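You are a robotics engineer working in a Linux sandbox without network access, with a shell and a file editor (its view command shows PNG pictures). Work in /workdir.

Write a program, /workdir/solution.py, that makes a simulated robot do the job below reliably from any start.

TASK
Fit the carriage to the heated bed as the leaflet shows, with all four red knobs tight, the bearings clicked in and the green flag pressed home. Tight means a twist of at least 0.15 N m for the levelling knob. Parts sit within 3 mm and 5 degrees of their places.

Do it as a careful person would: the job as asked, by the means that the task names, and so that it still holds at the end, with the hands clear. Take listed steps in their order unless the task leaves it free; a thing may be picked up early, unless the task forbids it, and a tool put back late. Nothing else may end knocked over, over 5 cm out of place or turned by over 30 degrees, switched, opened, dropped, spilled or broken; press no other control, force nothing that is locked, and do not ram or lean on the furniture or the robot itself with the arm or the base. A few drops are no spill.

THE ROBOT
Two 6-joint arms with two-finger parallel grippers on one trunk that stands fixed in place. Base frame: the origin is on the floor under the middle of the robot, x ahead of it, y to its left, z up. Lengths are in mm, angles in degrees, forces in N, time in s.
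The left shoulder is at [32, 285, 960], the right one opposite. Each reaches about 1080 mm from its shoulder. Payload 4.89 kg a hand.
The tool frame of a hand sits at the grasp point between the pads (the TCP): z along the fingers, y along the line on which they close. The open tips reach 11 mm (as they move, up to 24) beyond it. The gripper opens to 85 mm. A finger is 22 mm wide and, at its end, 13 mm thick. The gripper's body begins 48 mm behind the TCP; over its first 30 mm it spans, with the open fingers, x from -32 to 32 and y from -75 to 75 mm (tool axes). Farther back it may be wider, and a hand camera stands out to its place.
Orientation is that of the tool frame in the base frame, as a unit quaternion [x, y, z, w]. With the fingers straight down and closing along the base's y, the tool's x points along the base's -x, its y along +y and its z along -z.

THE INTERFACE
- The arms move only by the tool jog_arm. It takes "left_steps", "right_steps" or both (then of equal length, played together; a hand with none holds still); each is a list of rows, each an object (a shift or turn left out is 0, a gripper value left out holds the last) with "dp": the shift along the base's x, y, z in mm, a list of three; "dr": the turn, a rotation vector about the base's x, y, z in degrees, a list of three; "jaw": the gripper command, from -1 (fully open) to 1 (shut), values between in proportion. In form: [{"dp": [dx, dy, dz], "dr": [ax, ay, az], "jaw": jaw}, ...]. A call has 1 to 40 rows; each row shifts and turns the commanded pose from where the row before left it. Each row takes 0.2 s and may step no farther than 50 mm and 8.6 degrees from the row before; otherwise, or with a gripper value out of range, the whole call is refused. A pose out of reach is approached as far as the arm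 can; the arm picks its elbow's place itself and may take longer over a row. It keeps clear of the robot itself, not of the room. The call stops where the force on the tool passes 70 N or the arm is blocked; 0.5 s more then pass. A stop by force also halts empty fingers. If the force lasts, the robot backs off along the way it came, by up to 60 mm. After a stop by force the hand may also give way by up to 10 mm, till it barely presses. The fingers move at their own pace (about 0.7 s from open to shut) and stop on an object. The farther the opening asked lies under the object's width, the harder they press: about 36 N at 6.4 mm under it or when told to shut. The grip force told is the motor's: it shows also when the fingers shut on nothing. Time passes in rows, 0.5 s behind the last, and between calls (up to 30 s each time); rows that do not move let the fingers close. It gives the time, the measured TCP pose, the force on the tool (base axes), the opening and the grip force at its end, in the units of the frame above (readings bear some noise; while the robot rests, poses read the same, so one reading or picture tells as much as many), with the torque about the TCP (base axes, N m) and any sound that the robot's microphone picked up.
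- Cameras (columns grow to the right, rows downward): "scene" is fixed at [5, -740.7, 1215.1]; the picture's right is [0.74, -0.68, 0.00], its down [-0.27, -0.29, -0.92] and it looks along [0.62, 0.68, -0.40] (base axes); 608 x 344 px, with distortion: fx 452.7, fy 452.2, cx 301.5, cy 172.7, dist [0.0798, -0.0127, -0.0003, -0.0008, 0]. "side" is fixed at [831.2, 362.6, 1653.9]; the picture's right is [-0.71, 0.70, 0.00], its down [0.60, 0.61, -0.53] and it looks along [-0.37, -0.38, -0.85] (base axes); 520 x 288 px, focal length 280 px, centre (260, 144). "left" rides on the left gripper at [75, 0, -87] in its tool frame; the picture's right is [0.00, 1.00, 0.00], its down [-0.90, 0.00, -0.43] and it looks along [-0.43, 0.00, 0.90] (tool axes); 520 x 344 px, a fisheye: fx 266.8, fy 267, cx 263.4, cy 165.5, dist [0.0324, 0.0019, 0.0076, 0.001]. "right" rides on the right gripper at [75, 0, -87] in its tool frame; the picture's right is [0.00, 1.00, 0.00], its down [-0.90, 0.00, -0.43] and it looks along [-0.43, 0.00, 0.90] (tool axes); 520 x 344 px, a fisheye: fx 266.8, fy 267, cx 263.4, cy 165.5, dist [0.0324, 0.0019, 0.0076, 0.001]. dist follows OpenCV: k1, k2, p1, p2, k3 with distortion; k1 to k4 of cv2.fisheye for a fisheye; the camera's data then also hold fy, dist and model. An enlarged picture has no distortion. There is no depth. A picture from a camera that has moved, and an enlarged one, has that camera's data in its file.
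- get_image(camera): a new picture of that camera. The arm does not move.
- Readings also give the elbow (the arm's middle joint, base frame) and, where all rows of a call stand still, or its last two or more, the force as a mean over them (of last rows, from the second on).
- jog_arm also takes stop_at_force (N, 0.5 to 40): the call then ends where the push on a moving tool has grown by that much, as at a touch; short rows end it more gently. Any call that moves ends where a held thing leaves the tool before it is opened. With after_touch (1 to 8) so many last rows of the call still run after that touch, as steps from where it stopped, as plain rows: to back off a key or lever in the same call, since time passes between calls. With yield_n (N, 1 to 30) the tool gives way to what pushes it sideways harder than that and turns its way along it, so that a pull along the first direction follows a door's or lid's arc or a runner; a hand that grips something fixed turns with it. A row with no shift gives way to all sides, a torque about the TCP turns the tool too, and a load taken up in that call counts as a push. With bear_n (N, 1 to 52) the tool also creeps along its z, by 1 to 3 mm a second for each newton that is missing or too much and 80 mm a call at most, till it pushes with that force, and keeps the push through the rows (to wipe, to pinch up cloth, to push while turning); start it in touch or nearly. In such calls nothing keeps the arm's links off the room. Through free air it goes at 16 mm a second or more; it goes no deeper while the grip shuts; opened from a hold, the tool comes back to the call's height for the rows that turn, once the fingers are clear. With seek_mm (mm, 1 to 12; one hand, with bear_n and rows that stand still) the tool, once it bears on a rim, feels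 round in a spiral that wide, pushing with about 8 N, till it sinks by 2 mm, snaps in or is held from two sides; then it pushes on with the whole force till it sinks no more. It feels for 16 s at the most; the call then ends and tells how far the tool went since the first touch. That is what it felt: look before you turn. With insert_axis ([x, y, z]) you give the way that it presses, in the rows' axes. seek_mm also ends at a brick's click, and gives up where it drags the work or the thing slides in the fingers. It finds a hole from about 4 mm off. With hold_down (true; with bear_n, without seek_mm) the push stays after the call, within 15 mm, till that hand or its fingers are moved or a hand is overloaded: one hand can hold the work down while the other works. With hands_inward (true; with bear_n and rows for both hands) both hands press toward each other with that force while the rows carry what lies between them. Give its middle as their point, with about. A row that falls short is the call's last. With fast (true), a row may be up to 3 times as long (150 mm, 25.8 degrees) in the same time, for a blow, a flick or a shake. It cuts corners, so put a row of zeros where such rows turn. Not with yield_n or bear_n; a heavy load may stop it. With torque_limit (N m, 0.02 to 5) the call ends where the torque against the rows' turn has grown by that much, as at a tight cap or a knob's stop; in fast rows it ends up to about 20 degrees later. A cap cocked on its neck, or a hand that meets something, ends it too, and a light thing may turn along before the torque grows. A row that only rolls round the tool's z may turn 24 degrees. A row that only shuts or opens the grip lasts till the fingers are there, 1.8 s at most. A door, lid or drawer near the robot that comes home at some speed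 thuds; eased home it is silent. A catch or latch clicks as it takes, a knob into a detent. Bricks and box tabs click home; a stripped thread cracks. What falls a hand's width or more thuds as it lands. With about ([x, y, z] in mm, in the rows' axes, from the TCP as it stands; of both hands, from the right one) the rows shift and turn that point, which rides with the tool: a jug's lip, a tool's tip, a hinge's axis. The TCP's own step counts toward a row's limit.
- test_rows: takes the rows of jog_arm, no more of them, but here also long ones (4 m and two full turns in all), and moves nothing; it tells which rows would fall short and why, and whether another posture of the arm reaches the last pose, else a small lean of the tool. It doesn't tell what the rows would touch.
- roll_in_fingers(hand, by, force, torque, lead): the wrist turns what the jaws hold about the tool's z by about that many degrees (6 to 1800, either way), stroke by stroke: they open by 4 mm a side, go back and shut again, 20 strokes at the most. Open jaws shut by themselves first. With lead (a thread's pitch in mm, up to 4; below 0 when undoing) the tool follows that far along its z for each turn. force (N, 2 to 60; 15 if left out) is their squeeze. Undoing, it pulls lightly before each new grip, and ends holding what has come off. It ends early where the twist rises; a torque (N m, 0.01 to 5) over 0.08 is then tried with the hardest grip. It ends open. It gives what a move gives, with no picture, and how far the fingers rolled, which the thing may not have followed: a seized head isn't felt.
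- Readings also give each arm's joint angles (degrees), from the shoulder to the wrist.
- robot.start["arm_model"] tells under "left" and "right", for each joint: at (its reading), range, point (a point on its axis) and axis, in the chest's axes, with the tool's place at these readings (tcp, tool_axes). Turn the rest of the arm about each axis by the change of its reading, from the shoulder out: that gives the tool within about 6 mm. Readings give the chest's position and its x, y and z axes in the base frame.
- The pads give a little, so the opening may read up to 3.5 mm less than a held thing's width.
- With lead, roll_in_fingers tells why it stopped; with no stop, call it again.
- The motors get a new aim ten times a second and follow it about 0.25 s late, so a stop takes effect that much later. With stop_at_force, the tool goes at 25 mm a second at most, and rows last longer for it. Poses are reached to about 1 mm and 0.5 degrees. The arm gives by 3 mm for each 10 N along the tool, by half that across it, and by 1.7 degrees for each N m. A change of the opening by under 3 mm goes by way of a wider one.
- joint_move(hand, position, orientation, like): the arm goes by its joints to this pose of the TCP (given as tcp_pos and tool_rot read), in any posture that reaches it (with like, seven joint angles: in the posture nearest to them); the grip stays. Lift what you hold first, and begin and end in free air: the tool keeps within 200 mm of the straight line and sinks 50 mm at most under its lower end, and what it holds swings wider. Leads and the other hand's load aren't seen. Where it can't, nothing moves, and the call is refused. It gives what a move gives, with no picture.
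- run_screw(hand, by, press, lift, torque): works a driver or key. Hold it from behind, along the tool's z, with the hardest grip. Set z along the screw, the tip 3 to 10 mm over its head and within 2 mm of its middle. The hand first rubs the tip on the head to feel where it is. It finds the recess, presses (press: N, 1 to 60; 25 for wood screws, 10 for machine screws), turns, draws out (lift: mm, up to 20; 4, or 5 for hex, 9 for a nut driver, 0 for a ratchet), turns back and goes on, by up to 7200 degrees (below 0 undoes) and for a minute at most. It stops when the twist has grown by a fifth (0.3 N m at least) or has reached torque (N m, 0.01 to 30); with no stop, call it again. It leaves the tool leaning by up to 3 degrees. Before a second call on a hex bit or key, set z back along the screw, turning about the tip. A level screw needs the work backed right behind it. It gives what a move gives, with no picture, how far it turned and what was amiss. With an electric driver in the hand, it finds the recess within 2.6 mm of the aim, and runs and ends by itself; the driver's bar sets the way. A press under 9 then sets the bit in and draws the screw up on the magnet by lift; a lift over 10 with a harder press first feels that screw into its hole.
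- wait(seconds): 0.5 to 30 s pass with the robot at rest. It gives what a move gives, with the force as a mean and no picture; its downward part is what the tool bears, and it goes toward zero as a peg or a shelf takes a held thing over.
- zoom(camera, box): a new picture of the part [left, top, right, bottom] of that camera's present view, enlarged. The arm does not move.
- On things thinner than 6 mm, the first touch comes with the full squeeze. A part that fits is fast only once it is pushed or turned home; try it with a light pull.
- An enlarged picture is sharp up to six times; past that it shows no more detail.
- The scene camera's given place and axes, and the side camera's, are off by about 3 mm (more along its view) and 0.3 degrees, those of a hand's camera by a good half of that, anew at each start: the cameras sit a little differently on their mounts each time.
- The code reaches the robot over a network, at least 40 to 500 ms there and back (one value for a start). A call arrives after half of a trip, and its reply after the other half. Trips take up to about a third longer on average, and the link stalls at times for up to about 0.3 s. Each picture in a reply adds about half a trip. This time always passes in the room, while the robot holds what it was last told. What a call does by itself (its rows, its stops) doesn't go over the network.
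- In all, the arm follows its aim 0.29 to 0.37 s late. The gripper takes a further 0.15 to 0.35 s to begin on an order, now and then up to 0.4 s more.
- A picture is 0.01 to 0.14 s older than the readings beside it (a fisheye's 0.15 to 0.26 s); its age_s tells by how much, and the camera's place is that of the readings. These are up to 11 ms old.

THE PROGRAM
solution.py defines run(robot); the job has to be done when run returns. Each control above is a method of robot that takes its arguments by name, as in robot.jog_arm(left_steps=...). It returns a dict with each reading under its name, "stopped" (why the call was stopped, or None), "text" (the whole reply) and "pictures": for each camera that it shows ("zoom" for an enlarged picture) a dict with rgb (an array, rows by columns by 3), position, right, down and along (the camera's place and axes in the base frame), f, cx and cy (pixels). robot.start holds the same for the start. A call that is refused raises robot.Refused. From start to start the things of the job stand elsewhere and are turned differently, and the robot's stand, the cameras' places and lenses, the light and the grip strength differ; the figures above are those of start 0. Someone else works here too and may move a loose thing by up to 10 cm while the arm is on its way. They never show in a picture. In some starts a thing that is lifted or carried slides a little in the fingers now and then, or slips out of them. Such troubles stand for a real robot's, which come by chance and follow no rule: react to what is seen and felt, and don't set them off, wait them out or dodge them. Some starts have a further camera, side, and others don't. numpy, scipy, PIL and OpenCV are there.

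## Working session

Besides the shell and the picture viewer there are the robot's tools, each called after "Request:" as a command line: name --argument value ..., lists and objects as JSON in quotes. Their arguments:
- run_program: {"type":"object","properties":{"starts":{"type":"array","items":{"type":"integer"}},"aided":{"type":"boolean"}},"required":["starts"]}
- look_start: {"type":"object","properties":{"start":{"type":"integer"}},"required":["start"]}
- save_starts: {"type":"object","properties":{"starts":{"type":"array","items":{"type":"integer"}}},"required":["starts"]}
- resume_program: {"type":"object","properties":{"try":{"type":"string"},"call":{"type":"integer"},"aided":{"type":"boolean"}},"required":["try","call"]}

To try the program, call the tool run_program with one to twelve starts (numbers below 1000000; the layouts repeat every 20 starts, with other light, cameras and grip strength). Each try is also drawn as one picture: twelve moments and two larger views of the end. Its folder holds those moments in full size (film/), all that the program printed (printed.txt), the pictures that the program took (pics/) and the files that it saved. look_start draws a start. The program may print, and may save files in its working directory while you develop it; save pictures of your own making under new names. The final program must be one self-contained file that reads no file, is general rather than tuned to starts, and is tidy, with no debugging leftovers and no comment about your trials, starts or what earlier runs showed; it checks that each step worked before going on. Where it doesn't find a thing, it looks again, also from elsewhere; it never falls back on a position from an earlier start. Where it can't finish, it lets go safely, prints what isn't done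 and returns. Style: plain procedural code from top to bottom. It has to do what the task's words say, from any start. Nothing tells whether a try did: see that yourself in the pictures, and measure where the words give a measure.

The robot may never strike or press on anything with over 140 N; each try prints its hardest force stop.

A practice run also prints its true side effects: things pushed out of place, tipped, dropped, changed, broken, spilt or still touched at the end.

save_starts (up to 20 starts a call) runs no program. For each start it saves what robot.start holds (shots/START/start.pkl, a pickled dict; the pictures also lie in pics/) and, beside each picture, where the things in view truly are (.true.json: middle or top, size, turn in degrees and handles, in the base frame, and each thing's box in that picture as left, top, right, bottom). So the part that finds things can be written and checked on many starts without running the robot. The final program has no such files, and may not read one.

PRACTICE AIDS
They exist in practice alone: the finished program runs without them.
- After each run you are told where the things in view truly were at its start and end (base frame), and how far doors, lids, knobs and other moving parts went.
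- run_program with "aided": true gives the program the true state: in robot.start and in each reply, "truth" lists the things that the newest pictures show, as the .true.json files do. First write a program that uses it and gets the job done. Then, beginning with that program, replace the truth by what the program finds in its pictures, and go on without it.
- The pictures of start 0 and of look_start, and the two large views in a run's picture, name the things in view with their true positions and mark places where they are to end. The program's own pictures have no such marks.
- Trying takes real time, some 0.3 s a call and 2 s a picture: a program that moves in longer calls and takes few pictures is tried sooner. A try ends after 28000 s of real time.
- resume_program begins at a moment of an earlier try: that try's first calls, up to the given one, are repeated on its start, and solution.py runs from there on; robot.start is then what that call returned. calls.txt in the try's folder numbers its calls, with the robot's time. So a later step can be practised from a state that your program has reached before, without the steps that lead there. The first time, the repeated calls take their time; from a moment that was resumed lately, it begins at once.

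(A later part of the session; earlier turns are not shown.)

```bash
cd /workdir; cat dev/p1_geom.py dev/p2_fit.py
```

```text
"""Fit the carriage to the heated bed, in the order of the leaflet.

Every part has a small edge model. The models are fitted to enlarged pictures of the hand cameras:
on the bench before a grasp, in the fingers before a fit, and on the bed after it.
Lengths are in mm, angles in degrees, forces in N. Poses are 4 x 4 matrices.
"""
import functools
import itertools
import math

import cv2
import numpy as np
from numpy.linalg import inv, norm
from scipy.spatial.transform import Rotation


# ---------------------------------------------------------------- poses

def frame(at=(0, 0, 0), turn=(0, 0, 0)):
    pose = np.eye(4)
    pose[:3, :3] = cv2.Rodrigues(np.radians(np.array(turn, float)))[0]
    pose[:3, 3] = at
    return pose


def upright(x, y, z, yaw=0.0):
    return frame((x, y, z), (0, 0, yaw))


def place(pose, points):
    return np.asarray(points, float) @ pose[:3, :3].T + pose[:3, 3]


def shifted(pose, by):
    return frame(by) @ pose


def nudged(pose, step, axes):
    """The pose shifted by step[:3] and turned by step[3:] about its own origin, both along the given axes."""
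    out = frame(turn=axes @ step[3:]) @ pose
    out[:3, 3] = pose[:3, 3] + axes @ step[:3]
    return out


def turn_between(a, b):
    return np.degrees(Rotation.from_matrix(b[:3, :3] @ a[:3, :3].T).as_rotvec())


def first(pair):
    return pair[0]


def wrap(angle):
    return (angle + 180) % 360 - 180


def heading(vector):
    return math.degrees(math.atan2(vector[1], vector[0]))


# ---------------------------------------------------------------- models of the things
# An edge sample is a point and a direction. A solid is a list of planes that bound it.

def line(a, b, gap):
    a, b = np.array(a, float), np.array(b, float)
    count = max(2, round(norm(b - a) / gap))
    points = a + np.outer((np.arange(count) + 0.5) / count, b - a)
    return np.c_[points, np.tile((b - a) / norm(b - a), (count, 1))]


def outline(xs, ys, z, gap):
    corners = [(xs[0], ys[0], z), (xs[1], ys[0], z), (xs[1], ys[1], z), (xs[0], ys[1], z)]
    return np.vstack([line(corners[i - 1], corners[i], gap) for i in range(4)])


def ring(x, y, z, radius, count=16):
    a = np.linspace(0, 2 * np.pi, count, endpoint=False)
    return np.c_[x + radius * np.cos(a), y + radius * np.sin(a), z + 0 * a, -np.sin(a), np.cos(a), 0 * a]


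def model(edges=(), planes=(), bounds=(), drums=()):
    """Edge samples, at most one solid (filled up to 14 planes), two points that bound it, and its cylinders."""
    return {"edges": np.vstack([np.zeros((0, 6)), *edges]), "solids": np.resize(np.array(planes, float), (min(1, len(planes)), 14, 4)),
            "bounds": np.array(bounds, float).reshape(-1, 3), "drums": list(drums)}


def marks(*edges):
    return model(edges)


def box(xs, ys, zs, gap=None):
    """A box; without a gap between edge samples it only hides and obstructs."""
    xs, ys = sorted(xs), sorted(ys)
    edges = []
    if gap:
        edges += [outline(xs, ys, z, gap) for z in zs]
        edges += [line((x, y, zs[0]), (x, y, zs[1]), gap) for x in xs for y in ys if zs[1] - zs[0] > gap]
    planes = np.c_[np.vstack([np.eye(3), -np.eye(3)]), [xs[1], ys[1], zs[1], -xs[0], -ys[0], -zs[0]]]
    return model(edges, planes, list(zip(xs, ys, zs)))


def drum(x, y, zs, radius, count=0):
    """A cylinder along z, with so many edge samples on each rim."""
    a = np.arange(12) * np.pi / 6
    sides = np.c_[np.cos(a), np.sin(a), 0 * a, 0.965 * radius + x * np.cos(a) + y * np.sin(a)]
    planes = np.vstack([sides, (0, 0, 1, zs[1]), (0, 0, -1, -zs[0])])
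    bounds = [(x - radius, y - radius, zs[0]), (x + radius, y + radius, zs[1])]
    return model([ring(x, y, z, radius, count) for z in zs], planes, bounds, [(x, y, zs, radius)] if count else [])


def joined(*shapes):
    whole = {key: np.vstack([shape[key] for shape in shapes]) for key in ("edges", "solids", "bounds")}
    return {**whole, "drums": [d for shape in shapes for d in shape["drums"]],
            "bounds": np.array([whole["bounds"].min(0), whole["bounds"].max(0)])}


def cradle(x, y, z, gap):
    """The four claws and two end walls that hold a bearing."""
    claws = [box((x + 14 * a, x + 26 * a), (y + 7.85 * b, y + 10.9 * b), (z, z + 11.6), gap)
             for a in SIGNS for b in SIGNS]
    walls = [box((x + 23 * a, x + 26 * a), (y - 8, y + 8), (z, z + 6)) for a in SIGNS]
    return joined(*claws, *walls)


def spacer(height):
    ends = [ring(0, 0, z, 2.7, 12) for z in (0, height)]
    return joined(drum(0, 0, (-height / 2, height / 2), 8, 32), marks(*[e - (0, 0, height / 2, 0, 0, 0) for e in ends]))


def knob_rim(z, radius):
    """The rim of a knob has 14 lobes."""
    corners = [(r * math.cos(a), r * math.sin(a), z) for k in range(14)
               for r, share in ((radius - 1.8, 0), (radius, 0.33), (radius, 0.67))
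               for a in [2 * math.pi * (k + share) / 14]]
    return np.vstack([line(corners[i - 1], corners[i], 9) for i in range(len(corners))])


def leaflet():
    """An A3 sheet with printed frames that leans back on a prop. Its origin is the middle of its foot."""
    sheet = frame(turn=(63.5, 0, 0))
    edges = np.vstack([outline((-210, 210), (3, 297), 0, 6), outline((-199, 199), (11, 102), 0, 6), line((0, 11, 0), (0, 190, 0), 4)])
    edges = edges[edges[:, 1] < 190]
    planes = [(*sheet[:3, 2], 0), (0, 0.975, 0.222, 190), (1, 0, 0, 210), (-1, 0, 0, 210), (0, 0, 1, 266), (0, 0, -1, 0)]
    return model([np.c_[place(sheet, edges[:, :3]), place(sheet, edges[:, 3:])]], planes, [(-210, 0, 0), (210, 195, 266)])


SIGNS = (-1, 1)
STUDS = [(-78, 78), (78, 78), (78, -78), (-78, -78)]
CRADLES = [(32, 34), (-32, 34), (0, -34)]
SOCKET = (-50, -22)
STUD_TOP = 42

SHAPES = {
    "bed": joined(
        box((-100, 100), (-100, 100), (0, 6)),
        marks(*[line((-70, 99.8 * a, 6), (70, 99.8 * a, 6), 6) for a in SIGNS],
              *[line((99.8 * a, -70, 6), (99.8 * a, 70, 6), 6) for a in SIGNS],
              outline((-93, -44.8), (62.85, 98.5), 6, 2), outline((-90.57, -47.23), (65.28, 96.07), 6, 2)),
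        *[drum(x, y, (6, STUD_TOP), 2) for x, y in STUDS], drum(-57, 73, (6, 13.5), 2),
        *[box((72.1 * a, 112.4 * a), (100.8 * b, 112.4 * b), (0, 6)) for a in SIGNS for b in SIGNS],
        *[box((100.8 * a, 112.4 * a), (72.1 * b, 100.8 * b), (0, 6)) for a in SIGNS for b in SIGNS]),
    "strain relief": joined(
        box((-21, 21), (-13, 13), (0, 4), 2), box((3, 6), (-1, 13), (4, 16), 2), box((18, 21), (-1, 13), (4, 16), 2),
        marks(ring(-9, -1, 4, 2.45), ring(12, -6, 4, 2.45))),
    "short spacer": spacer(14),
    "long spacer": spacer(18),
    "carriage": joined(
        box((-65.8, 65.8), (-49.8, 49.8), (0, 4), 8), *[box((65.8 * a, 89.7 * a), (-88.6, 88.6), (0, 4), 8) for a in SIGNS],
        box((-17.9, 17.9), (-6.9, 6.9), (4, 21.8), 4), box((-55.2, -44.8), (-31.2, -12.8), (4, 13), 3),
        *[cradle(x, y, 4, 6) for x, y in CRADLES], *[box((x - 26, x + 26), (y - 10.9, y + 10.9), (4, 4.6)) for x, y in CRADLES],
        *[drum(24 * a, 0, (4, 7), 3.5) for a in SIGNS],
        marks(*[ring(x, y, 4, 2.6, 12) for x, y in STUDS],
              *[line((x - 14, y + 10.9 * b, 4.6), (x + 14, y + 10.9 * b, 4.6), 4) for x, y in CRADLES for b in SIGNS])),
    "knob": joined(drum(0, 0, (-5, 5.5), 19.8),
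                   marks(knob_rim(5.5, 19.55), knob_rim(-5, 20), *[ring(0, 0, 5.5 * a, 2.25, 12) for a in SIGNS])),
    "bearing": joined(drum(0, 0, (-22, 22), 7.5, 28),
                      marks(*[ring(0, 0, z * a, radius, 28) for a in SIGNS for z, radius in ((17.5, 7.5), (22.5, 6.3))])),
    "flag": joined(box((-2, 2), (-6, 6), (0, 9), 1.5), box((-5, 5), (-9, 9), (9, 22.5), 1.5), box((-1, 1), (-9, 9), (22.5, 36), 1.5)),
    "rest": joined(box((-145, 145), (-22, 22), (0, 6), 6), *[cradle(x, 0, 6, 6) for x in (-104, -28, 48)],
                   box((114.5, 125.5), (-9.5, 9.5), (6, 15), 4)),
    "leaflet": leaflet(),
    "next workplace": box((-1200, -450), (200, 500), (0, 266)),
    "bench": box((-2000, 2000), (-2000, 2000), (-100, 0)),
}


# ---------------------------------------------------------------- fitting models to pictures

def project(picture, points):
    local = (points - picture["pose"][:3, 3]) @ picture["pose"][:3, :3]
    return picture["centre"] + picture["f"] * local[..., :2] / np.maximum(local[..., 2:], 1e-3)


def on_level(picture, pixels, z):
    """Where the rays of these pixels meet the level plane at height z."""
    flat = (np.asarray(pixels, float) - picture["centre"]) / picture["f"]
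    rays = np.concatenate([flat, np.ones_like(flat[..., :1])], -1) @ picture["pose"][:3, :3].T
    eye = picture["pose"][:3, 3]
    return eye + rays * (z - eye[2]) / rays[..., 2:]


def sample(image, pixels):
    pixels = pixels.astype(np.float32)
    return cv2.remap(image, pixels[..., 0], pixels[..., 1], cv2.INTER_LINEAR, borderMode=cv2.BORDER_REPLICATE)


def in_view(picture, pixels, border=4):
    return ((pixels > border) & (pixels < np.array(picture["rgb"].shape[1::-1]) - 1 - border)).all(-1)


def hidden(points, eye, shape, pose):
    """Which of the points the shape hides from the eye."""
    back, planes = inv(pose), shape["solids"].transpose(1, 0, 2).astype(np.float32)
    outside = planes[..., :3] @ place(back, points).T.astype(np.float32) - planes[..., 3:] + 0.08
    rate = planes[..., :3] @ place(back, eye)[:, None].astype(np.float32) - planes[..., 3:] + 0.08 - outside
    share = -outside / np.where(rate == 0, 1e-9, rate)
    return (np.where(rate < 0, share, 0).max(0, initial=0) < np.where(rate > 0, share, 1).min(0, initial=1)).any(0)


def seen_edges(shape, pose, picture, others=(), most=1000):
    """The model's edge samples that the picture can show; others are (shape, pose) pairs that may hide them."""
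    eye = picture["pose"][:3, 3]
    own_eye = place(inv(pose), eye)
    edges = [shape["edges"]]
    for x, y, zs, radius in shape["drums"]:
        towards = math.atan2(own_eye[1] - y, own_eye[0] - x)
        spread = math.acos(min(1, radius / max(1e-6, math.hypot(own_eye[0] - x, own_eye[1] - y))))
        for a in (towards - spread, towards + spread):
            foot = (x + radius * math.cos(a), y + radius * math.sin(a))
            edges.append(line((*foot, zs[0]), (*foot, zs[1]), 1.5))
    edges = np.vstack(edges)
    edges = edges[np.linspace(0, len(edges) - 1, min(most, len(edges))).astype(int)]
    points = place(pose, edges[:, :3])
    rays = edges[:, :3] - own_eye
    keep = in_view(picture, project(picture, points)) & (abs((rays * edges[:, 3:]).sum(1)) < 0.98 * norm(rays, axis=1))
    for other in [(shape, pose), picture["hand"], *others]:
        keep[keep] = ~hidden(points[keep], eye, *other)
    return edges[keep]


def edge_pixels(picture, pose, edges):
    """Pixel and unit normal of each edge sample."""
    pixels = project(picture, place(pose, edges[:, :3]))
    along = project(picture, place(pose, edges[:, :3] + 0.2 * edges[:, 3:])) - pixels
    along /= norm(along, axis=1, keepdims=True) + 1e-9
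    return pixels, along[:, ::-1] * (-1, 1)


def pixels_per_mm(picture, point):
    return picture["f"] / max(20.0, (point - picture["pose"][:3, 3]) @ picture["pose"][:3, 2])


def match_edges(picture, pose, edges, reach):
    """For each sample the picture's best edge within reach (pixels) along its normal, and whether there is one."""
    pixels, normals = edge_pixels(picture, pose, edges)
    steps = np.arange(-math.ceil(reach) - 1, math.ceil(reach) + 1.01, 0.5)
    across = pixels[:, None] + steps[:, None] * normals[:, None]
    profile = sum(sample(picture["tone"], across + k * normals[:, None, ::-1] * (1, -1)) for k in (-2, 0, 2)) / 3
    slope = norm(profile[:, 2:] - profile[:, :-2], axis=2)
    inner = slope[:, 1:-1]
    peaks = inner * (inner >= slope[:, 2:]) * (inner > slope[:, :-2])
    best = (np.sqrt(peaks) * np.exp(-0.5 * (steps[2:-2] / (0.8 * reach)) ** 2)).argmax(1)
    before, top, after = (slope[np.arange(len(edges)), best + k] for k in range(3))
    offset = steps[best + 2] + 0.25 * (before - after) / np.minimum(before - 2 * top + after, -1e-6)
    return pixels + offset[:, None] * normals, normals, peaks[np.arange(len(edges)), best] > 0.03


def robust_step(errors, give, drawn, width):
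    """Solve for the unknowns of errors(unknowns), each held by a prior of spread give that is already drawn by so much."""
    count = len(give)
    start = errors(np.zeros(count))
    slopes = np.stack([(errors(0.01 * unit) - start) / 0.01 for unit in np.eye(count)], 1)
    step = np.zeros(count)
    for _ in range(6):
        weights = 4 / (1 + ((start + slopes @ step) / width) ** 2) ** 2
        step = np.linalg.solve(slopes.T @ (weights[:, None] * slopes) + np.diag(1 / give ** 2),
                               -slopes.T @ (weights * start) - drawn / give ** 2)
    return step


def fit(shape, pose, pictures, give, axes=np.eye(3), others=(), reaches=(1.5, 0.8, 0.5, 0.4)):
    """Refine a pose; give tells how freely it may shift and turn along the axes. Also returns the share of edges found."""
    give = np.array(give, float)
    drawn = np.zeros(6)
    for reach in reaches:
        found, total = [], 0
        for picture in pictures:
            edges = seen_edges(shape, pose, picture, others)
            total += len(edges)
            if len(edges):
                scale = pixels_per_mm(picture, place(pose, edges[:, :3].mean(0)))
                unit = max(scale, 4.0)
                pixels, normals, good = match_edges(picture, pose, edges, reach * unit)
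                found.append((picture, edges[good, :3], pixels[good], normals[good] / unit))
        if sum(len(item[1]) for item in found) < 12:
            return pose, 0.0

        def errors(step):
            moved = nudged(pose, step, axes)
            return np.concatenate([((project(p, place(moved, points)) - pixels) * normals).sum(1)
                                   for p, points, pixels, normals in found])

        step = robust_step(errors, give, drawn, reach / 2)
        share = (abs(errors(step)) < 0.3).sum() / total
        pose, drawn = nudged(pose, step, axes), drawn + step
    return pose, share


def edge_maps(picture, shrink, widen):
    """How clearly an edge with each of 12 normals passes near each pixel of the shrunken picture."""
    if (shrink, widen) not in picture["maps"]:
        tone = cv2.resize(picture["tone"], None, fx=1 / shrink, fy=1 / shrink, interpolation=cv2.INTER_AREA)
        gx, gy = (cv2.Sobel(tone, cv2.CV_32F, *order, scale=0.125) for order in ((1, 0), (0, 1)))
        slopes = [norm(gx * math.cos(a) + gy * math.sin(a), axis=2) for a in np.arange(12) * np.pi / 12]
        clear = [cv2.dilate(np.maximum(slopes[k] - 1.5 * slopes[k - 6], 0), np.ones((widen, widen))) for k in range(12)]
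        picture["maps"][shrink, widen] = np.pad(np.stack([c / (c + 0.05) for c in clear]), ((0, 0), (1, 1), (1, 1)))
    return picture["maps"][shrink, widen]


def edge_scores(shape, pose, picture, shifts, grain, others):
    """How clearly the picture shows the shape's edges at the pose, for each of the shifts."""
    edges = seen_edges(shape, pose, picture, others, 120)
    if len(edges) < 12:
        return np.zeros(len(shifts))
    scale = pixels_per_mm(picture, pose[:3, 3])
    shrink = max(1, round(0.6 * scale))
    maps = edge_maps(picture, shrink, 1 + 2 * int(grain * scale / shrink / 2))
    normals = edge_pixels(picture, pose, edges)[1]
    layer = np.rint(np.arctan2(normals[:, 1], normals[:, 0]) * 12 / np.pi).astype(np.int32) % 12
    local = place(inv(picture["pose"]) @ pose, edges[:, :3]).astype(np.float32)
    shifts = (shifts @ picture["pose"][:3, :3]).astype(np.float32)
    zoom = np.float32(picture["f"] / shrink) / np.maximum(local[:, 2] + shifts[:, 2:], 1)
    column, row = (((local[:, k] + shifts[:, k:k + 1]) * zoom + np.float32((picture["centre"][k] + 0.5) / shrink + 1))
                   .clip(0, maps.shape[2 - k] - 1).astype(np.int32) for k in (0, 1))
    return maps.take((layer * maps.shape[1] + row) * maps.shape[2] + column).mean(1)


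def search(shape, poses, pictures, radii, grain=0.7, axes=np.eye(3), others=()):
    """Try the poses, each shifted by up to radii along the axes. Returns (score, pose) pairs, the best first."""
    steps = [grain * np.arange(-int(radius / grain), int(radius / grain) + 1) for radius in radii]
    shifts = np.stack(np.meshgrid(*steps), -1).reshape(-1, 3) @ axes.T
    results = []
    for pose in poses:
        scores = np.mean([edge_scores(shape, pose, picture, shifts, grain, others) for picture in pictures], 0)
        results.append((float(scores.max()), shifted(pose, shifts[scores.argmax()]) if scores.any() else pose))
    return sorted(results, key=lambda result: -result[0])
```

```bash
cd /workdir; cat dev/p3_robot.py dev/p4_find.py
```

```text
# ---------------------------------------------------------------- the robot

HANDS = ("left", "right")
FINGERS_DOWN = frame(turn=(0, 180, 0))
CAMERA_AT = np.array([75.0, 0, -87])
CAMERA_TILT = 25.5

now = {}      # the newest readings
aim = {}      # the commanded pose of each hand
mount = {}    # the correction of each hand camera's place
lens = {}     # each hand camera's own data
arm = {}      # each arm's model
offset = {}   # the correction of each arm's readings, so that both see the bed at the same place
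things = []   # what stands in its place or has been fitted: kind and pose
parts = []    # the loose parts that were seen: kind, pose and score
misses = []   # the kinds and places of parts that a closer look did not confirm
sounds = []   # what was heard


def note(reply):
    now.update({key: value for key, value in reply.items() if key != "pictures"})
    sounds.extend(line for line in reply["text"].splitlines() if line.startswith("heard"))
    return reply


def tool(hand):
    return offset[hand] @ frame(now[hand + "_tcp_pos"], np.degrees(Rotation.from_quat(now[hand + "_tool_rot"]).as_rotvec()))


def opening(hand):
    return now[hand + "_grip_width"]


def tip_length(width):
    """How far the fingertips reach beyond the TCP at this opening."""
    return float(np.interp(width, (0, 21, 32, 42, 53, 64, 75, 85), (24.2, 24, 23.3, 22.2, 20.3, 17.7, 14.5, 11)))


def fingers(width):
    tip = tip_length(width)
    return joined(*[box((-11, 11), (a * width / 2, a * (width / 2 + 13)), (tip - 60, tip)) for a in SIGNS],
                  box((-32, 32), (-75, 75), (-78, -48)))


def shoulder(hand):
    return np.add(now["chest position"], arm[hand]["point"][0])


def azimuth(hand, point):
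    """The heading of the arm's plane when its wrist stands over the point."""
    reach = (point - shoulder(hand))[:2]
    aside = math.degrees(math.asin(min(1, 134 / norm(reach))))
    return heading(reach) + (aside if hand == "left" else -aside)


def tool_yaw(pose):
    level = frame(turn=lean_of(pose))[:3, :3].T @ pose[:3, :3]
    return heading(-level[:, 0])


def lean_of(pose):
    """The turn that tips a tool pointing straight down to the direction of this one."""
    x, y, z = pose[:3, 2]
    return np.array([y, -x, 0]) * math.degrees(math.atan2(math.hypot(x, y), -z)) / max(math.hypot(x, y), 1e-9)


def pointing(at, yaw, lean=(0, 0, 0)):
    return frame(at, lean) @ upright(0, 0, 0, yaw) @ FINGERS_DOWN


def wrist_turn(hand, pose):
    return wrap(tool_yaw(pose) - azimuth(hand, place(pose, (0, 0, -242))))


def wrist_joints(hand, pose):
    """The level direction in which the arm points, and the middles of its first two wrist joints."""
    wrist = place(pose, (0, 0, -242))
    outward, across = upright(0, 0, 0, azimuth(hand, wrist))[:3, :2].T
    link = np.cross(across, pose[:3, 2])
    second = wrist + 100 * link / norm(link)
    return outward, np.array([second + (127 if hand == "left" else -127) * across, second])


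def stretch(hand, pose):
    """How far the elbow has to span, from the shoulder to the wrist, for this tool pose."""
    outward, joints = wrist_joints(hand, pose)
    span = joints[0] - shoulder(hand)
    return math.copysign(math.hypot(span @ outward, span[2]), span @ outward)


def body_gap(hand, pose):
    """How near the hand and its wrist come to the robot's platform, to their own shoulder and to the parked arm."""
    joints, own, side = wrist_joints(hand, pose)[1], shoulder(hand), 1 if hand == "left" else -1
    points = np.vstack([joints, place(pose, [(0, 0, -242), (0, 0, -170), (0, 45, -70), (0, -45, -70), (75, 0, -100), (0, 0, -10)])])
    other = own * (1, -1, 1)
    parked = other + (120, 69 * side, 0)
    gaps = [np.maximum(points[:, 0] - 154, points[:, 2] - 796)]
    for start, link, radius in ((own, np.array([0, 0, -200]), 80), (own, 1.09 * (joints[1] - joints[0]), 78),
                                (other, parked - other, 87), (parked, np.array([-94, 161 * side, 384]), 78)):
        along = np.clip((points - start) @ link / (link @ link), 0, 1)
        gaps.append(norm(points - start - np.outer(along, link), axis=1) - radius)
    return (np.min(gaps, 0) - (82, 54, 49, 45, 42, 42, 26, 41)).min()


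def reach_left(hand, pose):
    """How far the pose is from the limits of the arm; below 0 beyond them."""
    span = stretch(hand, pose)
    return min(810 - span, span - 120, 164 - abs(wrist_turn(hand, pose)), body_gap(hand, pose) - 8)


def poses_between(hand, start, end, pace):
    """The poses of a straight move, pace mm apart at most, that turns the wrist the way that its range allows."""
    yaw = tool_yaw(start)
    by = wrap(tool_yaw(end) - yaw)
    by += 360 * round((wrist_turn(hand, end) - wrist_turn(hand, start) - by) / 360)
    leans = lean_of(start), lean_of(end)
    count = max(1, math.ceil(norm(end[:3, 3] - start[:3, 3]) / pace), math.ceil(math.hypot(by, norm(leans[1] - leans[0])) / 7.5))
    return [pointing(start[:3, 3] + s * (end[:3, 3] - start[:3, 3]), yaw + s * by, leans[0] + s * (leans[1] - leans[0]))
            for s in np.linspace(0, 1, count + 1)]


def jog(robot, hand, rows, **options):
    """Play the rows. Returns why they were stopped, if they were."""
    for first in range(0, len(rows), 40):
        reply = note(robot.jog_arm(**{hand + "_steps": rows[first:first + 40]}, **options))
        if reply["stopped"]:
            aim[hand] = tool(hand)
            return reply["stopped"]
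    return None


def move(robot, hand, *poses, pace=45.0, **options):
    """Go straight from pose to pose and come to rest. Returns why the move was stopped, if it was."""
    rows = []
    for pose in poses:
        path = poses_between(hand, aim[hand], pose, pace)
        rows += [{"dp": (b[:3, 3] - a[:3, 3]).tolist(), "dr": turn_between(a, b).tolist()} for a, b in zip(path, path[1:])] + [{}]
        aim[hand] = pose
    return jog(robot, hand, rows + [{}], **options)


def set_opening(robot, hand, width):
    jog(robot, hand, [{"jaw": float(np.clip(1 - width / 42.5, -1, 1))}, {}, {}])


def settle(robot, hand, goal, within=0.35):
    """The arm lands a little off each time: correct it till it stands at the goal."""
    for _ in range(7):
        off, turned = goal[:3, 3] - tool(hand)[:3, 3], turn_between(tool(hand), goal)
        if norm(off[:2]) < within and abs(off[2]) < 3 * within and norm(turned) < 0.7 * within:
            break
        move(robot, hand, nudged(aim[hand], 0.7 * np.r_[off, turned], np.eye(3)))


def take_picture(robot, hand, point, half):
    """An enlarged picture that shows at least half mm on each side of the point."""
    x, y, z = place(inv(tool(hand) @ frame(CAMERA_AT, (0, -CAMERA_TILT, 0)) @ frame(turn=(0, 0, 90))), point)
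    own = lens[hand]
    off_axis = math.atan2(math.hypot(x, y), z)
    size = max(30.0, own["f"] * math.atan2(half, norm((x, y, z))))
    middle = np.array([own["cx"], own["cy"]]) + own["f"] * off_axis * np.array([x, y]) / max(1e-6, math.hypot(x, y))
    limit = np.array(own["rgb"].shape[1::-1])
    middle = middle.clip(20, limit - 20)
    corners = np.r_[(middle - size).clip(0), np.minimum(middle + size, limit)]
    zoom = note(robot.zoom(camera=hand, box=[int(c) for c in corners]))["pictures"]["zoom"]
    pose = frame(zoom["position"])
    pose[:3, :3] = Rotation.from_matrix(np.c_[zoom["right"], zoom["down"], zoom["along"]]).as_matrix()
    rgb = np.asarray(zoom["rgb"], np.float32)
    return {"rgb": rgb, "tone": np.log(cv2.GaussianBlur(rgb, (0, 0), 1.0) + 25), "maps": {},
            "pose": offset[hand] @ pose @ mount[hand], "f": zoom["f"], "centre": np.array([zoom["cx"], zoom["cy"]]),
            "hand": (fingers(opening(hand)), tool(hand))}


def viewing(point, distance, yaw, lean=(0, 0, 0), above_axis=10.0):
    """A tool pose from which the hand camera sees the point, so many degrees above its axis."""
    pose = pointing((0, 0, 0), yaw, lean)
    a = math.radians(CAMERA_TILT - above_axis)
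    return shifted(pose, point - place(pose, CAMERA_AT + distance * np.array([-math.sin(a), 0, math.cos(a)])))


def fit_camera(hand, bed, pictures):
    """Fit the bed and the hand camera's place on its mount together. Returns the bed and the share of edges found."""
    give = np.array([5, 5, 10, 0.15, 0.15, 3, 1.5, 1.5, 3, 0.13, 0.13, 0.13])
    drawn = np.zeros(12)
    seen_at = [search(SHAPES["bed"], [bed], [picture], (10, 10, 0), 1.0, picture["pose"][:3, :3])[0][1] for picture in pictures]
    seen_at = [fit(SHAPES["bed"], pose, [picture], (5, 5, 10, 0.01, 0.01, 2), reaches=(0.8, 0.6, 0.4))[0]
               for pose, picture in zip(seen_at, pictures)]
    for reach, width in ((0.5, 10), (0.8, 0.4), (0.5, 0.25), (0.4, 0.2)):
        found, total = [], 0
        for pose, picture in zip(seen_at, pictures):
            edges = seen_edges(SHAPES["bed"], pose, picture)
            if len(edges):
                unit = max(4.0, pixels_per_mm(picture, place(pose, edges[:, :3].mean(0))))
                pixels, normals, good = match_edges(picture, pose, edges, reach * unit)
                found.append((picture, edges[good, :3], pixels[good], normals[good] / unit))
                total += len(edges)

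        def errors(step):
            moved, tweak = nudged(bed, step[:6], np.eye(3)), frame(step[6:9], step[9:])
            return np.concatenate([((project({**p, "pose": p["pose"] @ tweak}, place(moved, points)) - pixels) * normals).sum(1)
                                   for p, points, pixels, normals in found])

        step = robust_step(errors, give, drawn, width)
        share = (abs(errors(step)) < 0.3).sum() / total
        bed, drawn, tweak = nudged(bed, step[:6], np.eye(3)), drawn + step, frame(step[6:9], step[9:])
        mount[hand], seen_at = mount[hand] @ tweak, [bed] * len(pictures)
        for picture in pictures:
            picture["pose"] = picture["pose"] @ tweak
    return bed, share


# ---------------------------------------------------------------- finding things in a picture

HUES = {"red": (-12, 13), "orange": (14, 33), "yellow": (34, 62), "green": (80, 140), "blue": (195, 235)}
STANDING, LYING, ON_EDGE, UPSIDE_DOWN = (frame(turn=turn) for turn in ((0, 0, 0), (0, 90, 0), (90, 0, 0), (180, 0, 0)))

ROUND = ("knob", "long spacer", "short spacer", "bearing")
ON_BENCH = (2, 2, 0.01, 0.01, 0.01, 5)

# colour, the share of its picture in that colour, the spread of its spot, and the ways it rests with their turning periods
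LOOKS = {
    "carriage": ("orange", 0.1, 30, [(STANDING, 360)]),
    "knob": ("red", 0.8, 10, [(STANDING, 360 / 14), (LYING, 360), (UPSIDE_DOWN, 360 / 14)]),
    "strain relief": ("orange", 0.8, 9, [(STANDING, 360)]),
    "long spacer": ("yellow", 0.7, 5, [(STANDING, 1), (LYING, 180)]),
    "flag": ("green", 0.8, 6, [(STANDING, 180), (LYING, 360), (ON_EDGE, 360)]),
    "short spacer": ("grey", 0.9, 5, [(STANDING, 1), (LYING, 180)]),
    "bearing": ("grey", 0.9, 6, [(LYING, 180)]),
}


def colour_mask(picture, colour):
    if colour not in picture["maps"]:
        hue, strength, brightness = cv2.split(cv2.cvtColor(cv2.GaussianBlur(picture["rgb"], (0, 0), 1), cv2.COLOR_RGB2HSV))
        vivid = (strength > 0.3) & (brightness > 10) if colour == "green" else (strength > 0.45) & (brightness > 35)
        low, high = HUES.get(colour, (0, 0))
        picture["maps"][colour] = ~vivid if colour == "grey" else vivid & ((hue - low) % 360 < high - low)
    return picture["maps"][colour]


def spots(picture, colour, spread, level):
    """The points of the level where the colour gathers; grey things show by differing from what surrounds them."""
    scale = picture["f"] / (picture["pose"][2, 3] - level)
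    mask = colour_mask(picture, colour)
    if colour == "grey":
        grey = picture["rgb"].mean(2).astype(np.uint8)
        around = cv2.medianBlur(grey, min(255, 2 * int(20 * scale) + 1)) + 10.0
        mask = (cv2.erode(mask.astype(np.uint8), np.ones((2 * int(5 * scale) + 1,) * 2)) > 0) & (abs(np.log((grey + 10.0) / around)) > 0.18)
    shrink = spread * scale / 3
    heat = cv2.GaussianBlur(cv2.resize(mask.astype(np.float32), None, fx=1 / shrink, fy=1 / shrink, interpolation=cv2.INTER_AREA), (0, 0), 3)
    peaks = (heat >= cv2.dilate(heat, np.ones((13, 13)))) & (heat > (0.3 if spread < 20 else 0.15))
    middles = cv2.connectedComponentsWithStats(peaks.astype(np.uint8))[3][1:]
    return on_level(picture, (middles + 0.5) * shrink - 0.5, level)


def colour_share(picture, kind, pose):
    """How well the part's outline agrees with where the picture shows its colour, from 0 to 1."""
    colour, share = LOOKS[kind][:2]
    pixels = project(picture, place(pose, SHAPES[kind]["edges"][:, :3]))
    low, high = pixels.min(0), pixels.max(0)
    steps = np.linspace(-0.15, 1.15, 32)
    pixels = low + (high - low) * np.stack(np.meshgrid(steps, steps), -1).reshape(-1, 2)
    pixels = pixels[in_view(picture, pixels)]
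    eye, beyond = picture["pose"][:3, 3], on_level(picture, pixels, pose[2, 3] - 50)
    free = ~hidden(beyond, eye, *picture["hand"])
    inside = hidden(beyond, eye, SHAPES[kind], pose)[free]
    coloured = colour_mask(picture, colour)[tuple(pixels[free, ::-1].astype(int).T)]
    spilt = 0 if colour == "grey" else (coloured & ~inside).sum()
    return min(1.0, (coloured & inside).sum() / max(1, inside.sum() + spilt) / share)


def middle_of(kind, pose):
    return place(pose, SHAPES[kind]["bounds"].mean(0))


def radius_of(kind):
    return norm(SHAPES[kind]["edges"][:, :3] - middle_of(kind, STANDING), axis=1).max()


def at_rest(kind, way, point, yaw=0.0):
    """The pose of the part when it rests this way on the point."""
    foot = place(way, SHAPES[kind]["edges"][:, :3])[:, 2].min()
    return upright(*point, yaw) @ shifted(way, -np.r_[middle_of(kind, way)[:2], foot])


def pattern_share(picture, kind, pose):
    """How well the part's face agrees, from 0 to 1.

    A bearing shows stripes along its axis, a short spacer a plain ring round its hole, a knob a brass nut on top only.
    """
    towards = place(inv(pose), picture["pose"][:3, 3])
    if kind == "knob" and abs(towards[2]) > 0.25 * norm(towards):
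        points = np.array([ring(0, 0, math.copysign(5.5, towards[2]), radius)[:, :3] for radius in (2, 3, 4, 5)])
        red, green, blue = sample(picture["rgb"], project(picture, place(pose, points))).T
        brass = ((green - blue) > 0.33 * red + 3).mean() > 0.08
        return 1.0 if brass == (towards[2] > 0) else 0.5
    if kind == "bearing":
        angles = math.radians(heading(towards)) + np.arcsin(np.linspace(-0.9, 0.9, 13))
        points = np.array([[(7.5 * math.cos(a), 7.5 * math.sin(a), z) for a in angles] for z in np.linspace(-15, 15, 7)])
        tones = sample(picture["tone"], project(picture, place(pose, points))).mean(2)
        across, along = abs(np.diff(tones.mean(0))).sum(), tones.std(0).mean()
        return float(np.clip((across - 3 * along - 0.3) / 0.8, 0, 1))
    if kind == "short spacer" and abs(towards[2]) > 0.7 * norm(towards):
        points = np.array([ring(0, 0, math.copysign(7, towards[2]), radius)[:, :3] for radius in (1, 5.4)])
        hole, face = sample(picture["tone"], project(picture, place(pose, points))).mean(2)
        return float(np.clip((face.mean() - hole.mean()) / 0.4, 0, 1) * np.clip(1.5 - face.std() / 0.08, 0, 1))
    return 0.5 if kind == "short spacer" else 1.0


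def likeness(picture, kind, pose):
    return colour_share(picture, kind, pose) * pattern_share(picture, kind, pose)


def agreement(pictures, kind, pose, give):
    """Fit the part to the pictures. Returns how well it agrees with them, from 0 to 1, and its pose."""
    pose, share = fit(SHAPES[kind], pose, pictures, give, reaches=(1.2, 0.7, 0.4))
    if len(pictures) > 1:
        share = np.mean([fit(SHAPES[kind], pose, [picture], (0.3, 0.3, 0.01, 0.01, 0.01, 0.01), reaches=(0.6, 0.4))[1] for picture in pictures])
    shown = in_view(pictures[0], project(pictures[0], place(pose, SHAPES[kind]["edges"][:, :3]))).mean()
    return share * shown * np.mean([likeness(picture, kind, pose) for picture in pictures]), pose


def resting_matches(picture, kind, point, reach, grain):
    """For each way that the part may rest near the point, its best match as a (score, pose) pair."""
    for way, period in LOOKS[kind][3]:
        pose = at_rest(kind, way, point)
        step = math.degrees(2 * grain / norm(place(pose, SHAPES[kind]["edges"][:, :3])[:, :2] - point[:2], axis=1).max())
        poses = [at_rest(kind, way, point, yaw) for yaw in np.linspace(0, period, math.ceil(period / step), endpoint=False)]
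        matches = search(SHAPES[kind], poses, [picture], (reach, reach, 0), grain)[:4]
        yield max(((score * likeness(picture, kind, pose), pose) for score, pose in matches), key=first)


def top_of(kind, pose):
    return place(pose, SHAPES[kind]["edges"][:, :3])[:, 2].max()


def raised_match(pictures, kind, resting, steep=False):
    """The best match of a part that may lie on something or lean on it; resting is how it looks in the first picture."""
    middle, eye = middle_of(kind, resting), pictures[0]["pose"][:3, 3]
    axes = [resting[:3, k] for k in range(2 if kind in ROUND else 3) if abs(resting[2, k]) < 0.5]
    step = min(11.0, 300 / radius_of(kind))
    turns = [np.zeros(3)] + [step * k * axis for axis in axes for k in (-2, -1, 1, 2)]
    if steep:
        grid = itertools.product(np.arange(-3, 4) * 1.3 * step, repeat=len(axes))
        turns = [np.dot(tilts, axes) for tilts in grid if norm(tilts) < 4.2 * step]
    poses = [frame(middle + (eye - middle) * lift / (eye[2] - middle[2]), turn) @ shifted(resting, -middle)
             for lift in (0, 3, 6, 9, 13, 18, 23, 28, 33) for turn in turns]
    starts = search(SHAPES[kind], poses, pictures, (7, 7, 0) if steep else (3, 3, 0), 1.4 if steep else 1.0)[:4]
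    if steep:
        nudges = [np.array([0, 0, *nudge]) for nudge in itertools.product((-2.5, 0, 2.5), *[(-0.6 * step, 0, 0.6 * step)] * 2, (-9, 0, 9))]
        starts = [search(SHAPES[kind], [nudged(pose, nudge, pose[:3, :3]) for nudge in nudges], pictures, (3, 3, 0), 1.0)[0]
                  for _, pose in starts]
    return max((agreement(pictures, kind, pose, (2, 2, 3, 5, 5, 5)) for _, pose in starts), key=first)
```

```bash
cd /workdir; cat dev/p5_move.py
```

```text
# ---------------------------------------------------------------- moving among the things

COUNTS = {"carriage": 1, "knob": 4, "strain relief": 1, "long spacer": 3, "flag": 1, "short spacer": 1, "bearing": 3}


def known(kind):
    return [thing for thing in things if thing["kind"] == kind]


def likely(kind):
    """The most likely loose parts of this kind, as many as are still to be fitted."""
    return sorted((part for part in parts if part["kind"] == kind), key=lambda part: -part["score"])[:COUNTS[kind] - len(known(kind))]


def obstacles(but=None):
    return [(SHAPES[thing["kind"]], thing["pose"]) for thing in sum(map(likely, COUNTS), things) if thing is not but]


@functools.cache
def hand_balls(width):
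    """Balls (x, y, z, radius) in the tool frame that stand for the hand at this opening."""
    tip = tip_length(width)
    balls = [(x, a * (width / 2 + y), tip - back, 0) for a in SIGNS
             for back, half, thick in ((0, 11, 13), (9, 11, 13), (18, 11, 15), (27, 13, 20), (36, 13, 25), (48, 19, 30))
             for x in np.linspace(-half, half, 7) for y in np.linspace(0, thick, 4)]
    balls += [(x, y, z, 8) for x in (-32, 0, 32) for y in np.linspace(-67, 67, 7) for z in (-56, -75)]
    return np.array(balls + [(0, 0, z, 50) for z in (-120, -160, -200)] + [(75, 0, -100, 35), (0, 0, -242, 70)])


def clearance(hand, pose, width, others, load=None):
    """How near the hand, its wrist and its load come to the others, up to 25 mm. A gap over a level top counts fourfold."""
    balls = hand_balls(round(width))
    points = [place(pose, balls[:, :3]), wrist_joints(hand, pose)[1]]
    if load:
        points.append(place(pose @ load["held"], SHAPES[load["kind"]]["edges"][::3, :3]))
    points = np.vstack(points)
    radii = np.r_[balls[:, 3], 65, 65, np.zeros(len(points) - len(balls) - 2)]
    least = 25.0
    for shape, other in others:
        local = (points - other[:3, 3]) @ other[:3, :3]
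        near = np.maximum(shape["bounds"][0] - local, local - shape["bounds"][1]).max(1) - radii < least
        if near.any():
            planes = shape["solids"].transpose(1, 0, 2)
            weights = np.where(planes[..., :3] @ other[2, :3] > 0.95, 4, 1)[..., None]
            gaps = (planes[..., :3] @ local[near].T - planes[..., 3:] - radii[near]) * weights
            least = min(least, gaps.max(0).min())
    return least


def travel(robot, hand, goal, load=None):
    """Go up, across and down to the goal, as low as the things allow. Returns why the move was stopped, if it was."""
    start = aim[hand] = tool(hand)
    others = obstacles() + [(SHAPES["bench"], shifted(bench["pose"], (0, 0, 25))) for bench in known("bench")]
    best = (math.inf, [])
    for rise, detour in itertools.product((0, 15, 30, 50, 80, 120, 170, 230, 290, 360), (0, 150)):
        way = [shifted(pose, (0, 0, max(0, min(start[2, 3], goal[2, 3]) + rise - pose[2, 3]))) for pose in (start, goal)]
        if detour:
            path = poses_between(hand, *way, 20)
            way.insert(1, shifted(path[len(path) // 2], (detour * np.sign(550 - path[len(path) // 2][0, 3]), 0, 0)))
        poses = [pose for a, b in zip(way, way[1:]) for pose in poses_between(hand, a, b, 20)]
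        tight = sum(max(0, 12 - clearance(hand, shifted(pose, (0, 0, -5)), opening(hand), others, load)) for pose in poses)
        best = min(best, (tight + 0.1 * sum(max(0, -5 - reach_left(hand, pose)) for pose in poses), way), key=first)
        if best[0] == 0:
            break
    return move(robot, hand, *best[1], goal)


def rest_pose(hand):
    return pointing((330, 620 if hand == "left" else -620, 1090), 0)


def use(robot, hand):
    """Take the other hand out of this one's way."""
    for other in HANDS:
        if other != hand and norm(aim[other][:3, 3] - rest_pose(other)[:3, 3]) > 20:
            travel(robot, other, rest_pose(other))


def usable(hand, pose):
    return reach_left(hand, pose) > 0 and clearance(hand, shifted(pose, (0, 0, -15)), 85, obstacles()) > 20


def look_from(robot, hand, pose, point, half):
    """Take a picture of the point from this pose, with the fingers out of the way. None if the hand doesn't get there."""
    use(robot, hand)
    if travel(robot, hand, pose):
        return None
    if opening(hand) < 80:
        set_opening(robot, hand, 85)
    return take_picture(robot, hand, point, half)


def look_down(robot, hands, point, height, half, yaws=(0, 90, -90, 180), slants=(0,)):
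    """Take pictures of the point, at these slants from straight above. The hands lean as little as their reach allows."""
    tips = [np.zeros(3)] + [upright(0, 0, 0, way)[:3, 0] * size for size in range(8, 49, 8) for way in range(0, 360, 45)]
    for tip, hand, yaw in itertools.product(tips, hands, yaws):
        across, distance = upright(0, 0, 0, yaw)[:3, 1], height / math.cos(math.radians(min(30, norm(tip))))
        poses = [viewing(point, distance, yaw, tip + (12 - 0.5 * slant) * across, 13.5 - 0.5 * slant) for slant in slants]
        if all(usable(hand, pose) for pose in poses):
            pictures = [look_from(robot, hand, pose, point, half) for pose in poses]
            return pictures if None not in pictures else []
    return []


# ---------------------------------------------------------------- the survey

BENCH_GUESS = 740.0


def bed_yaws():
    return [heading(known("bed")[0]["pose"][:3, 1]) + turn for turn in (0, 90, -90, 180)]


def hands_for(point):
    return HANDS if point[1] > -100 else HANDS[::-1]


def bed_in(picture):
    """The bed's pose, from two opposite blue corner blocks and the orange outline; None if it isn't there."""
    eye, poses = picture["pose"][:3, 3], []
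    for a, b in itertools.combinations(spots(picture, "blue", 10, BENCH_GUESS), 2):
        ratio = 287 / norm(a - b)
        if 0.85 < ratio < 1.15:
            middle = eye + ratio * ((a + b) / 2 - eye) - (0, 0, 6)
            orange = cv2.blur(colour_mask(picture, "orange").astype(np.float32), (9, 9))
            marked = outline((-92, -46), (64, 97), 6, 2)[None, :, :3]
            pose = max((upright(*middle, heading(b - a) + 45 + 90 * k) for k in range(4)),
                       key=lambda pose: sample(orange, project(picture, place(pose, marked))).mean())
            poses += [pose @ upright(0, 0, 0, turn) for turn in (-1.5, 0, 1.5)]
    if poses:
        pose = search(SHAPES["bed"], poses, [picture], (9, 9, 18), 1.5, picture["pose"][:3, :3])[0][1]
        pose, share = fit(SHAPES["bed"], pose, [picture], (5, 5, 10, 0.01, 0.01, 3), reaches=(1.0, 0.6, 0.4))
        if share > 0.6:
            return pose
    return None


def find_bed(robot):
    for x, y in ((500, 50), (500, -150), (550, 300), (350, 0), (700, 0)):
        point = np.array([x, y, BENCH_GUESS])
        for bed in map(bed_in, look_down(robot, hands_for(point), point, 500, 330)):
            if bed is not None:
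                things.extend({"kind": kind, "pose": bed} for kind in ("bench", "next workplace", "bed"))
                return True
    return False


def find_fixture(picture, kind, x):
    """The pose of the leaflet or the bearing rest, if the picture shows it near this x of the bed."""
    bed, shape = known("bed")[0]["pose"], SHAPES[kind]
    at, radii = ((x, 260, 0), (200, 90, 0)) if kind == "leaflet" else ((x - 50, 180, 0), (200, 70, 0))
    pose = search(shape, [bed @ upright(*at, yaw) for yaw in np.arange(-21, 22, 1.5)], [picture], radii, 4, bed[:3, :3])[0][1]
    poses = [pose @ upright(0, 0, 0, yaw) for yaw in (-1, -0.5, 0, 0.5, 1)]
    pose = search(shape, poses, [picture], (12, 5, 0), 1.3, bed[:3, :3])[0][1]
    pose, share = fit(shape, pose, [picture], ON_BENCH, reaches=(0.6, 0.4))
    return pose if share > 0.5 else None


def find_fixtures(robot, missing):
    """The leaflet and the bearing rest stand behind the bed; the hands have to keep clear of them."""
    for x in (0, -200, 200):
        point = place(known("bed")[0]["pose"], (x, 230, 0))
        for picture, kind in itertools.product(missing and look_down(robot, hands_for(point), point, 520, 340, bed_yaws()), missing):
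            pose = find_fixture(picture, kind, x)
            if pose is not None:
                things[:] = [thing for thing in things if thing["kind"] != kind] + [{"kind": kind, "pose": pose}]
                missing.remove(kind)


def calibrate(robot, hand):
    """Look at the bed from several sides, to learn where it is for this hand and how the camera sits on its mount."""
    bed = known("bed")[0]["pose"]
    middle, corner = place(bed, (0, 0, 6)), place(bed, (-69, 80, 6))
    yaw = azimuth(hand, middle)
    across = upright(0, 0, 0, yaw)[:3, 1]
    pictures = []
    for point, distance, turn, tip, above_axis, half in ((middle, 300, 0, -10, 15, 125), (middle, 300, 80, 0, 15, 125),
                                                         (corner, 190, 80, 0, 0, 42), (corner, 190, -80, 0, 0, 42),
                                                         (corner, 190, 0, 0, 0, 42), (corner, 210, 0, 25, 5, 42)):
        pose = viewing(point, distance, yaw + turn, -tip * across, above_axis)
        picture = usable(hand, pose) and look_from(robot, hand, pose, point, half)
        if picture:
            pictures.append(picture)
    if len(pictures) < 3:
        return None
    bed, share = fit_camera(hand, bed, pictures)
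    return bed if share > 0.8 else None


def ground_under(picture, point):
    """Where a part that shows at this point would rest: on the fitted carriage if that lies behind it, else on the bench."""
    pixel, level = project(picture, point), known("bench")[0]["pose"][2, 3]
    for carriage in known("carriage"):
        if hidden(on_level(picture, [pixel], level), picture["pose"][:3, 3], SHAPES["carriage"], carriage["pose"])[0]:
            level = carriage["pose"][2, 3] + 4
    return np.r_[on_level(picture, pixel, level + 8)[:2], level]


def is_fitted(picture, kind, pose):
    """Whether what the picture shows at this pose is a part of this kind that is already in its place."""
    beyond = on_level(picture, [project(picture, middle_of(kind, pose))], BENCH_GUESS - 20)
    return any(hidden(beyond, picture["pose"][:3, 3], SHAPES[kind], thing["pose"])[0] for thing in known(kind))


def note_part(picture, kind, point):
    """Match a part of this kind near the point, and note it unless a better match is known there."""
    ground, reach = ground_under(picture, point), 20 if kind in ("bearing", "carriage") else 8
    score, pose = max(resting_matches(picture, kind, ground, reach, max(1.5, radius_of(kind) / 35)), key=first)
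    telltale = LOOKS[kind][0] in ("red", "yellow", "green")
    if score < (0.02 if telltale else 0.12) or is_fitted(picture, kind, pose):
        return
    share, pose = agreement([picture], kind, pose, ON_BENCH)
    middle = middle_of(kind, pose)
    score = max(score * share / max(0.01, likeness(picture, kind, pose)), 0.15 * telltale)
    score *= 0.4 ** sum(miss == kind and norm(at - middle[:2]) < 12 for miss, at in misses)
    if kind == "bearing" and abs(place(inv(known("bed")[0]["pose"]), middle)[:2]).max() < 100:
        score *= 0.5
    rivals = [part for part in parts
              if part["kind"] == kind and norm(middle_of(kind, part["pose"]) - middle) < max(14, 0.6 * radius_of(kind))]
    if score > max([0.05] + [part["score"] for part in rivals]):
        forget(*rivals)
        parts.append({"kind": kind, "pose": pose, "score": score})


def take_stock(picture):
    """Replace what is known of the loose parts in this picture by what it shows."""
    bed, eye = known("bed")[0]["pose"], picture["pose"][:3, 3]
    forget(*[part for part in parts
             if in_view(picture, project(picture, place(part["pose"], SHAPES[part["kind"]]["edges"][:, :3])), 20).all()])
    for kind in (kind for kind in COUNTS if len(known(kind)) < COUNTS[kind]):
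        colour, _, spread, _ = LOOKS[kind]
        points = spots(picture, colour, spread, bed[2, 3] + 8)
        points = points[(abs(place(inv(bed), points)[:, :2] - (-40, 170)) < (440, 350)).all(1)]
        for shape, pose in [picture["hand"]] + [(SHAPES[thing["kind"]], thing["pose"]) for thing in known("leaflet") + known(kind)]:
            points = points[~hidden(points, eye, shape, pose)]
        for point in points:
            note_part(picture, kind, point)


def forget(*gone):
    parts[:] = [part for part in parts if not any(part is other for other in gone)]


def look_at(robot, point, height=400):
    for picture in look_down(robot, hands_for(point), point, height, 0.44 * height, bed_yaws()):
        take_stock(picture)


def bench_points(shift=0):
    return [place(known("bed")[0]["pose"], (x + shift, y + shift, 0))
            for x, y in ((-270, -30), (-270, 220), (0, 220), (0, -30), (270, -30), (270, 220))]


def look_for(robot, kind, near):
    """Look the bench over, beginning near the point, till a part of this kind is known."""
    for shift, height in ((0, 400), (50, 330), (-50, 360)):
        for point in sorted(bench_points(shift), key=lambda point: norm(point - near)):
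            if any(part["score"] > (0.1 if shift else 0.14) for part in likely(kind)):
                return
            look_at(robot, point, height)


def locate(part, pictures):
    """Measure a part in a picture from aside and one from above. False if it isn't there."""
    kind, matches = part["kind"], []
    ground = ground_under(pictures[0], middle_of(kind, part["pose"]))
    restings = [pose for score, pose in resting_matches(pictures[0], kind, ground, 16, max(1.0, radius_of(kind) / 50)) if score > 0.03]
    for resting in restings:
        flat, raised = agreement(pictures, kind, resting, ON_BENCH), raised_match(pictures, kind, resting)
        higher = top_of(kind, raised[1]) - top_of(kind, resting) > 2.5
        matches.append(raised if higher and raised[0] > flat[0] + 0.08 else flat)
    if all(share < 0.55 for share, _ in matches):
        steep = [raised_match(pictures, kind, resting, steep=True) for resting in restings]
        matches += [(share - 0.1, pose) for share, pose in steep]
    share, pose = max(matches, key=first, default=(0, None))
    if share < 0.3 or any(is_fitted(picture, kind, pose) for picture in pictures):
        return False
    part["pose"] = pose
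    return True


def free_spot(part):
    """The nearest point of the bench with room all round for the part and the fingers."""
    bed, room = known("bed")[0]["pose"], radius_of(part["kind"]) + 32
    points = [place(bed, (x, y, 0)) for x in range(-320, 301, 20) for y in range(-70, 171, 20)]
    for point in sorted(points, key=lambda point: norm(point - part["pose"][:3, 3])):
        probes = point + np.vstack([ring(0, 0, 2, radius, 24)[:, :3] for radius in np.arange(0, room, 8.0)])
        if not any(hidden(probes, point + (0, 0, 2000), *other).any() for other in obstacles(part)):
            return point
    return np.r_[middle_of(part["kind"], part["pose"])[:2], bed[2, 3]]
```

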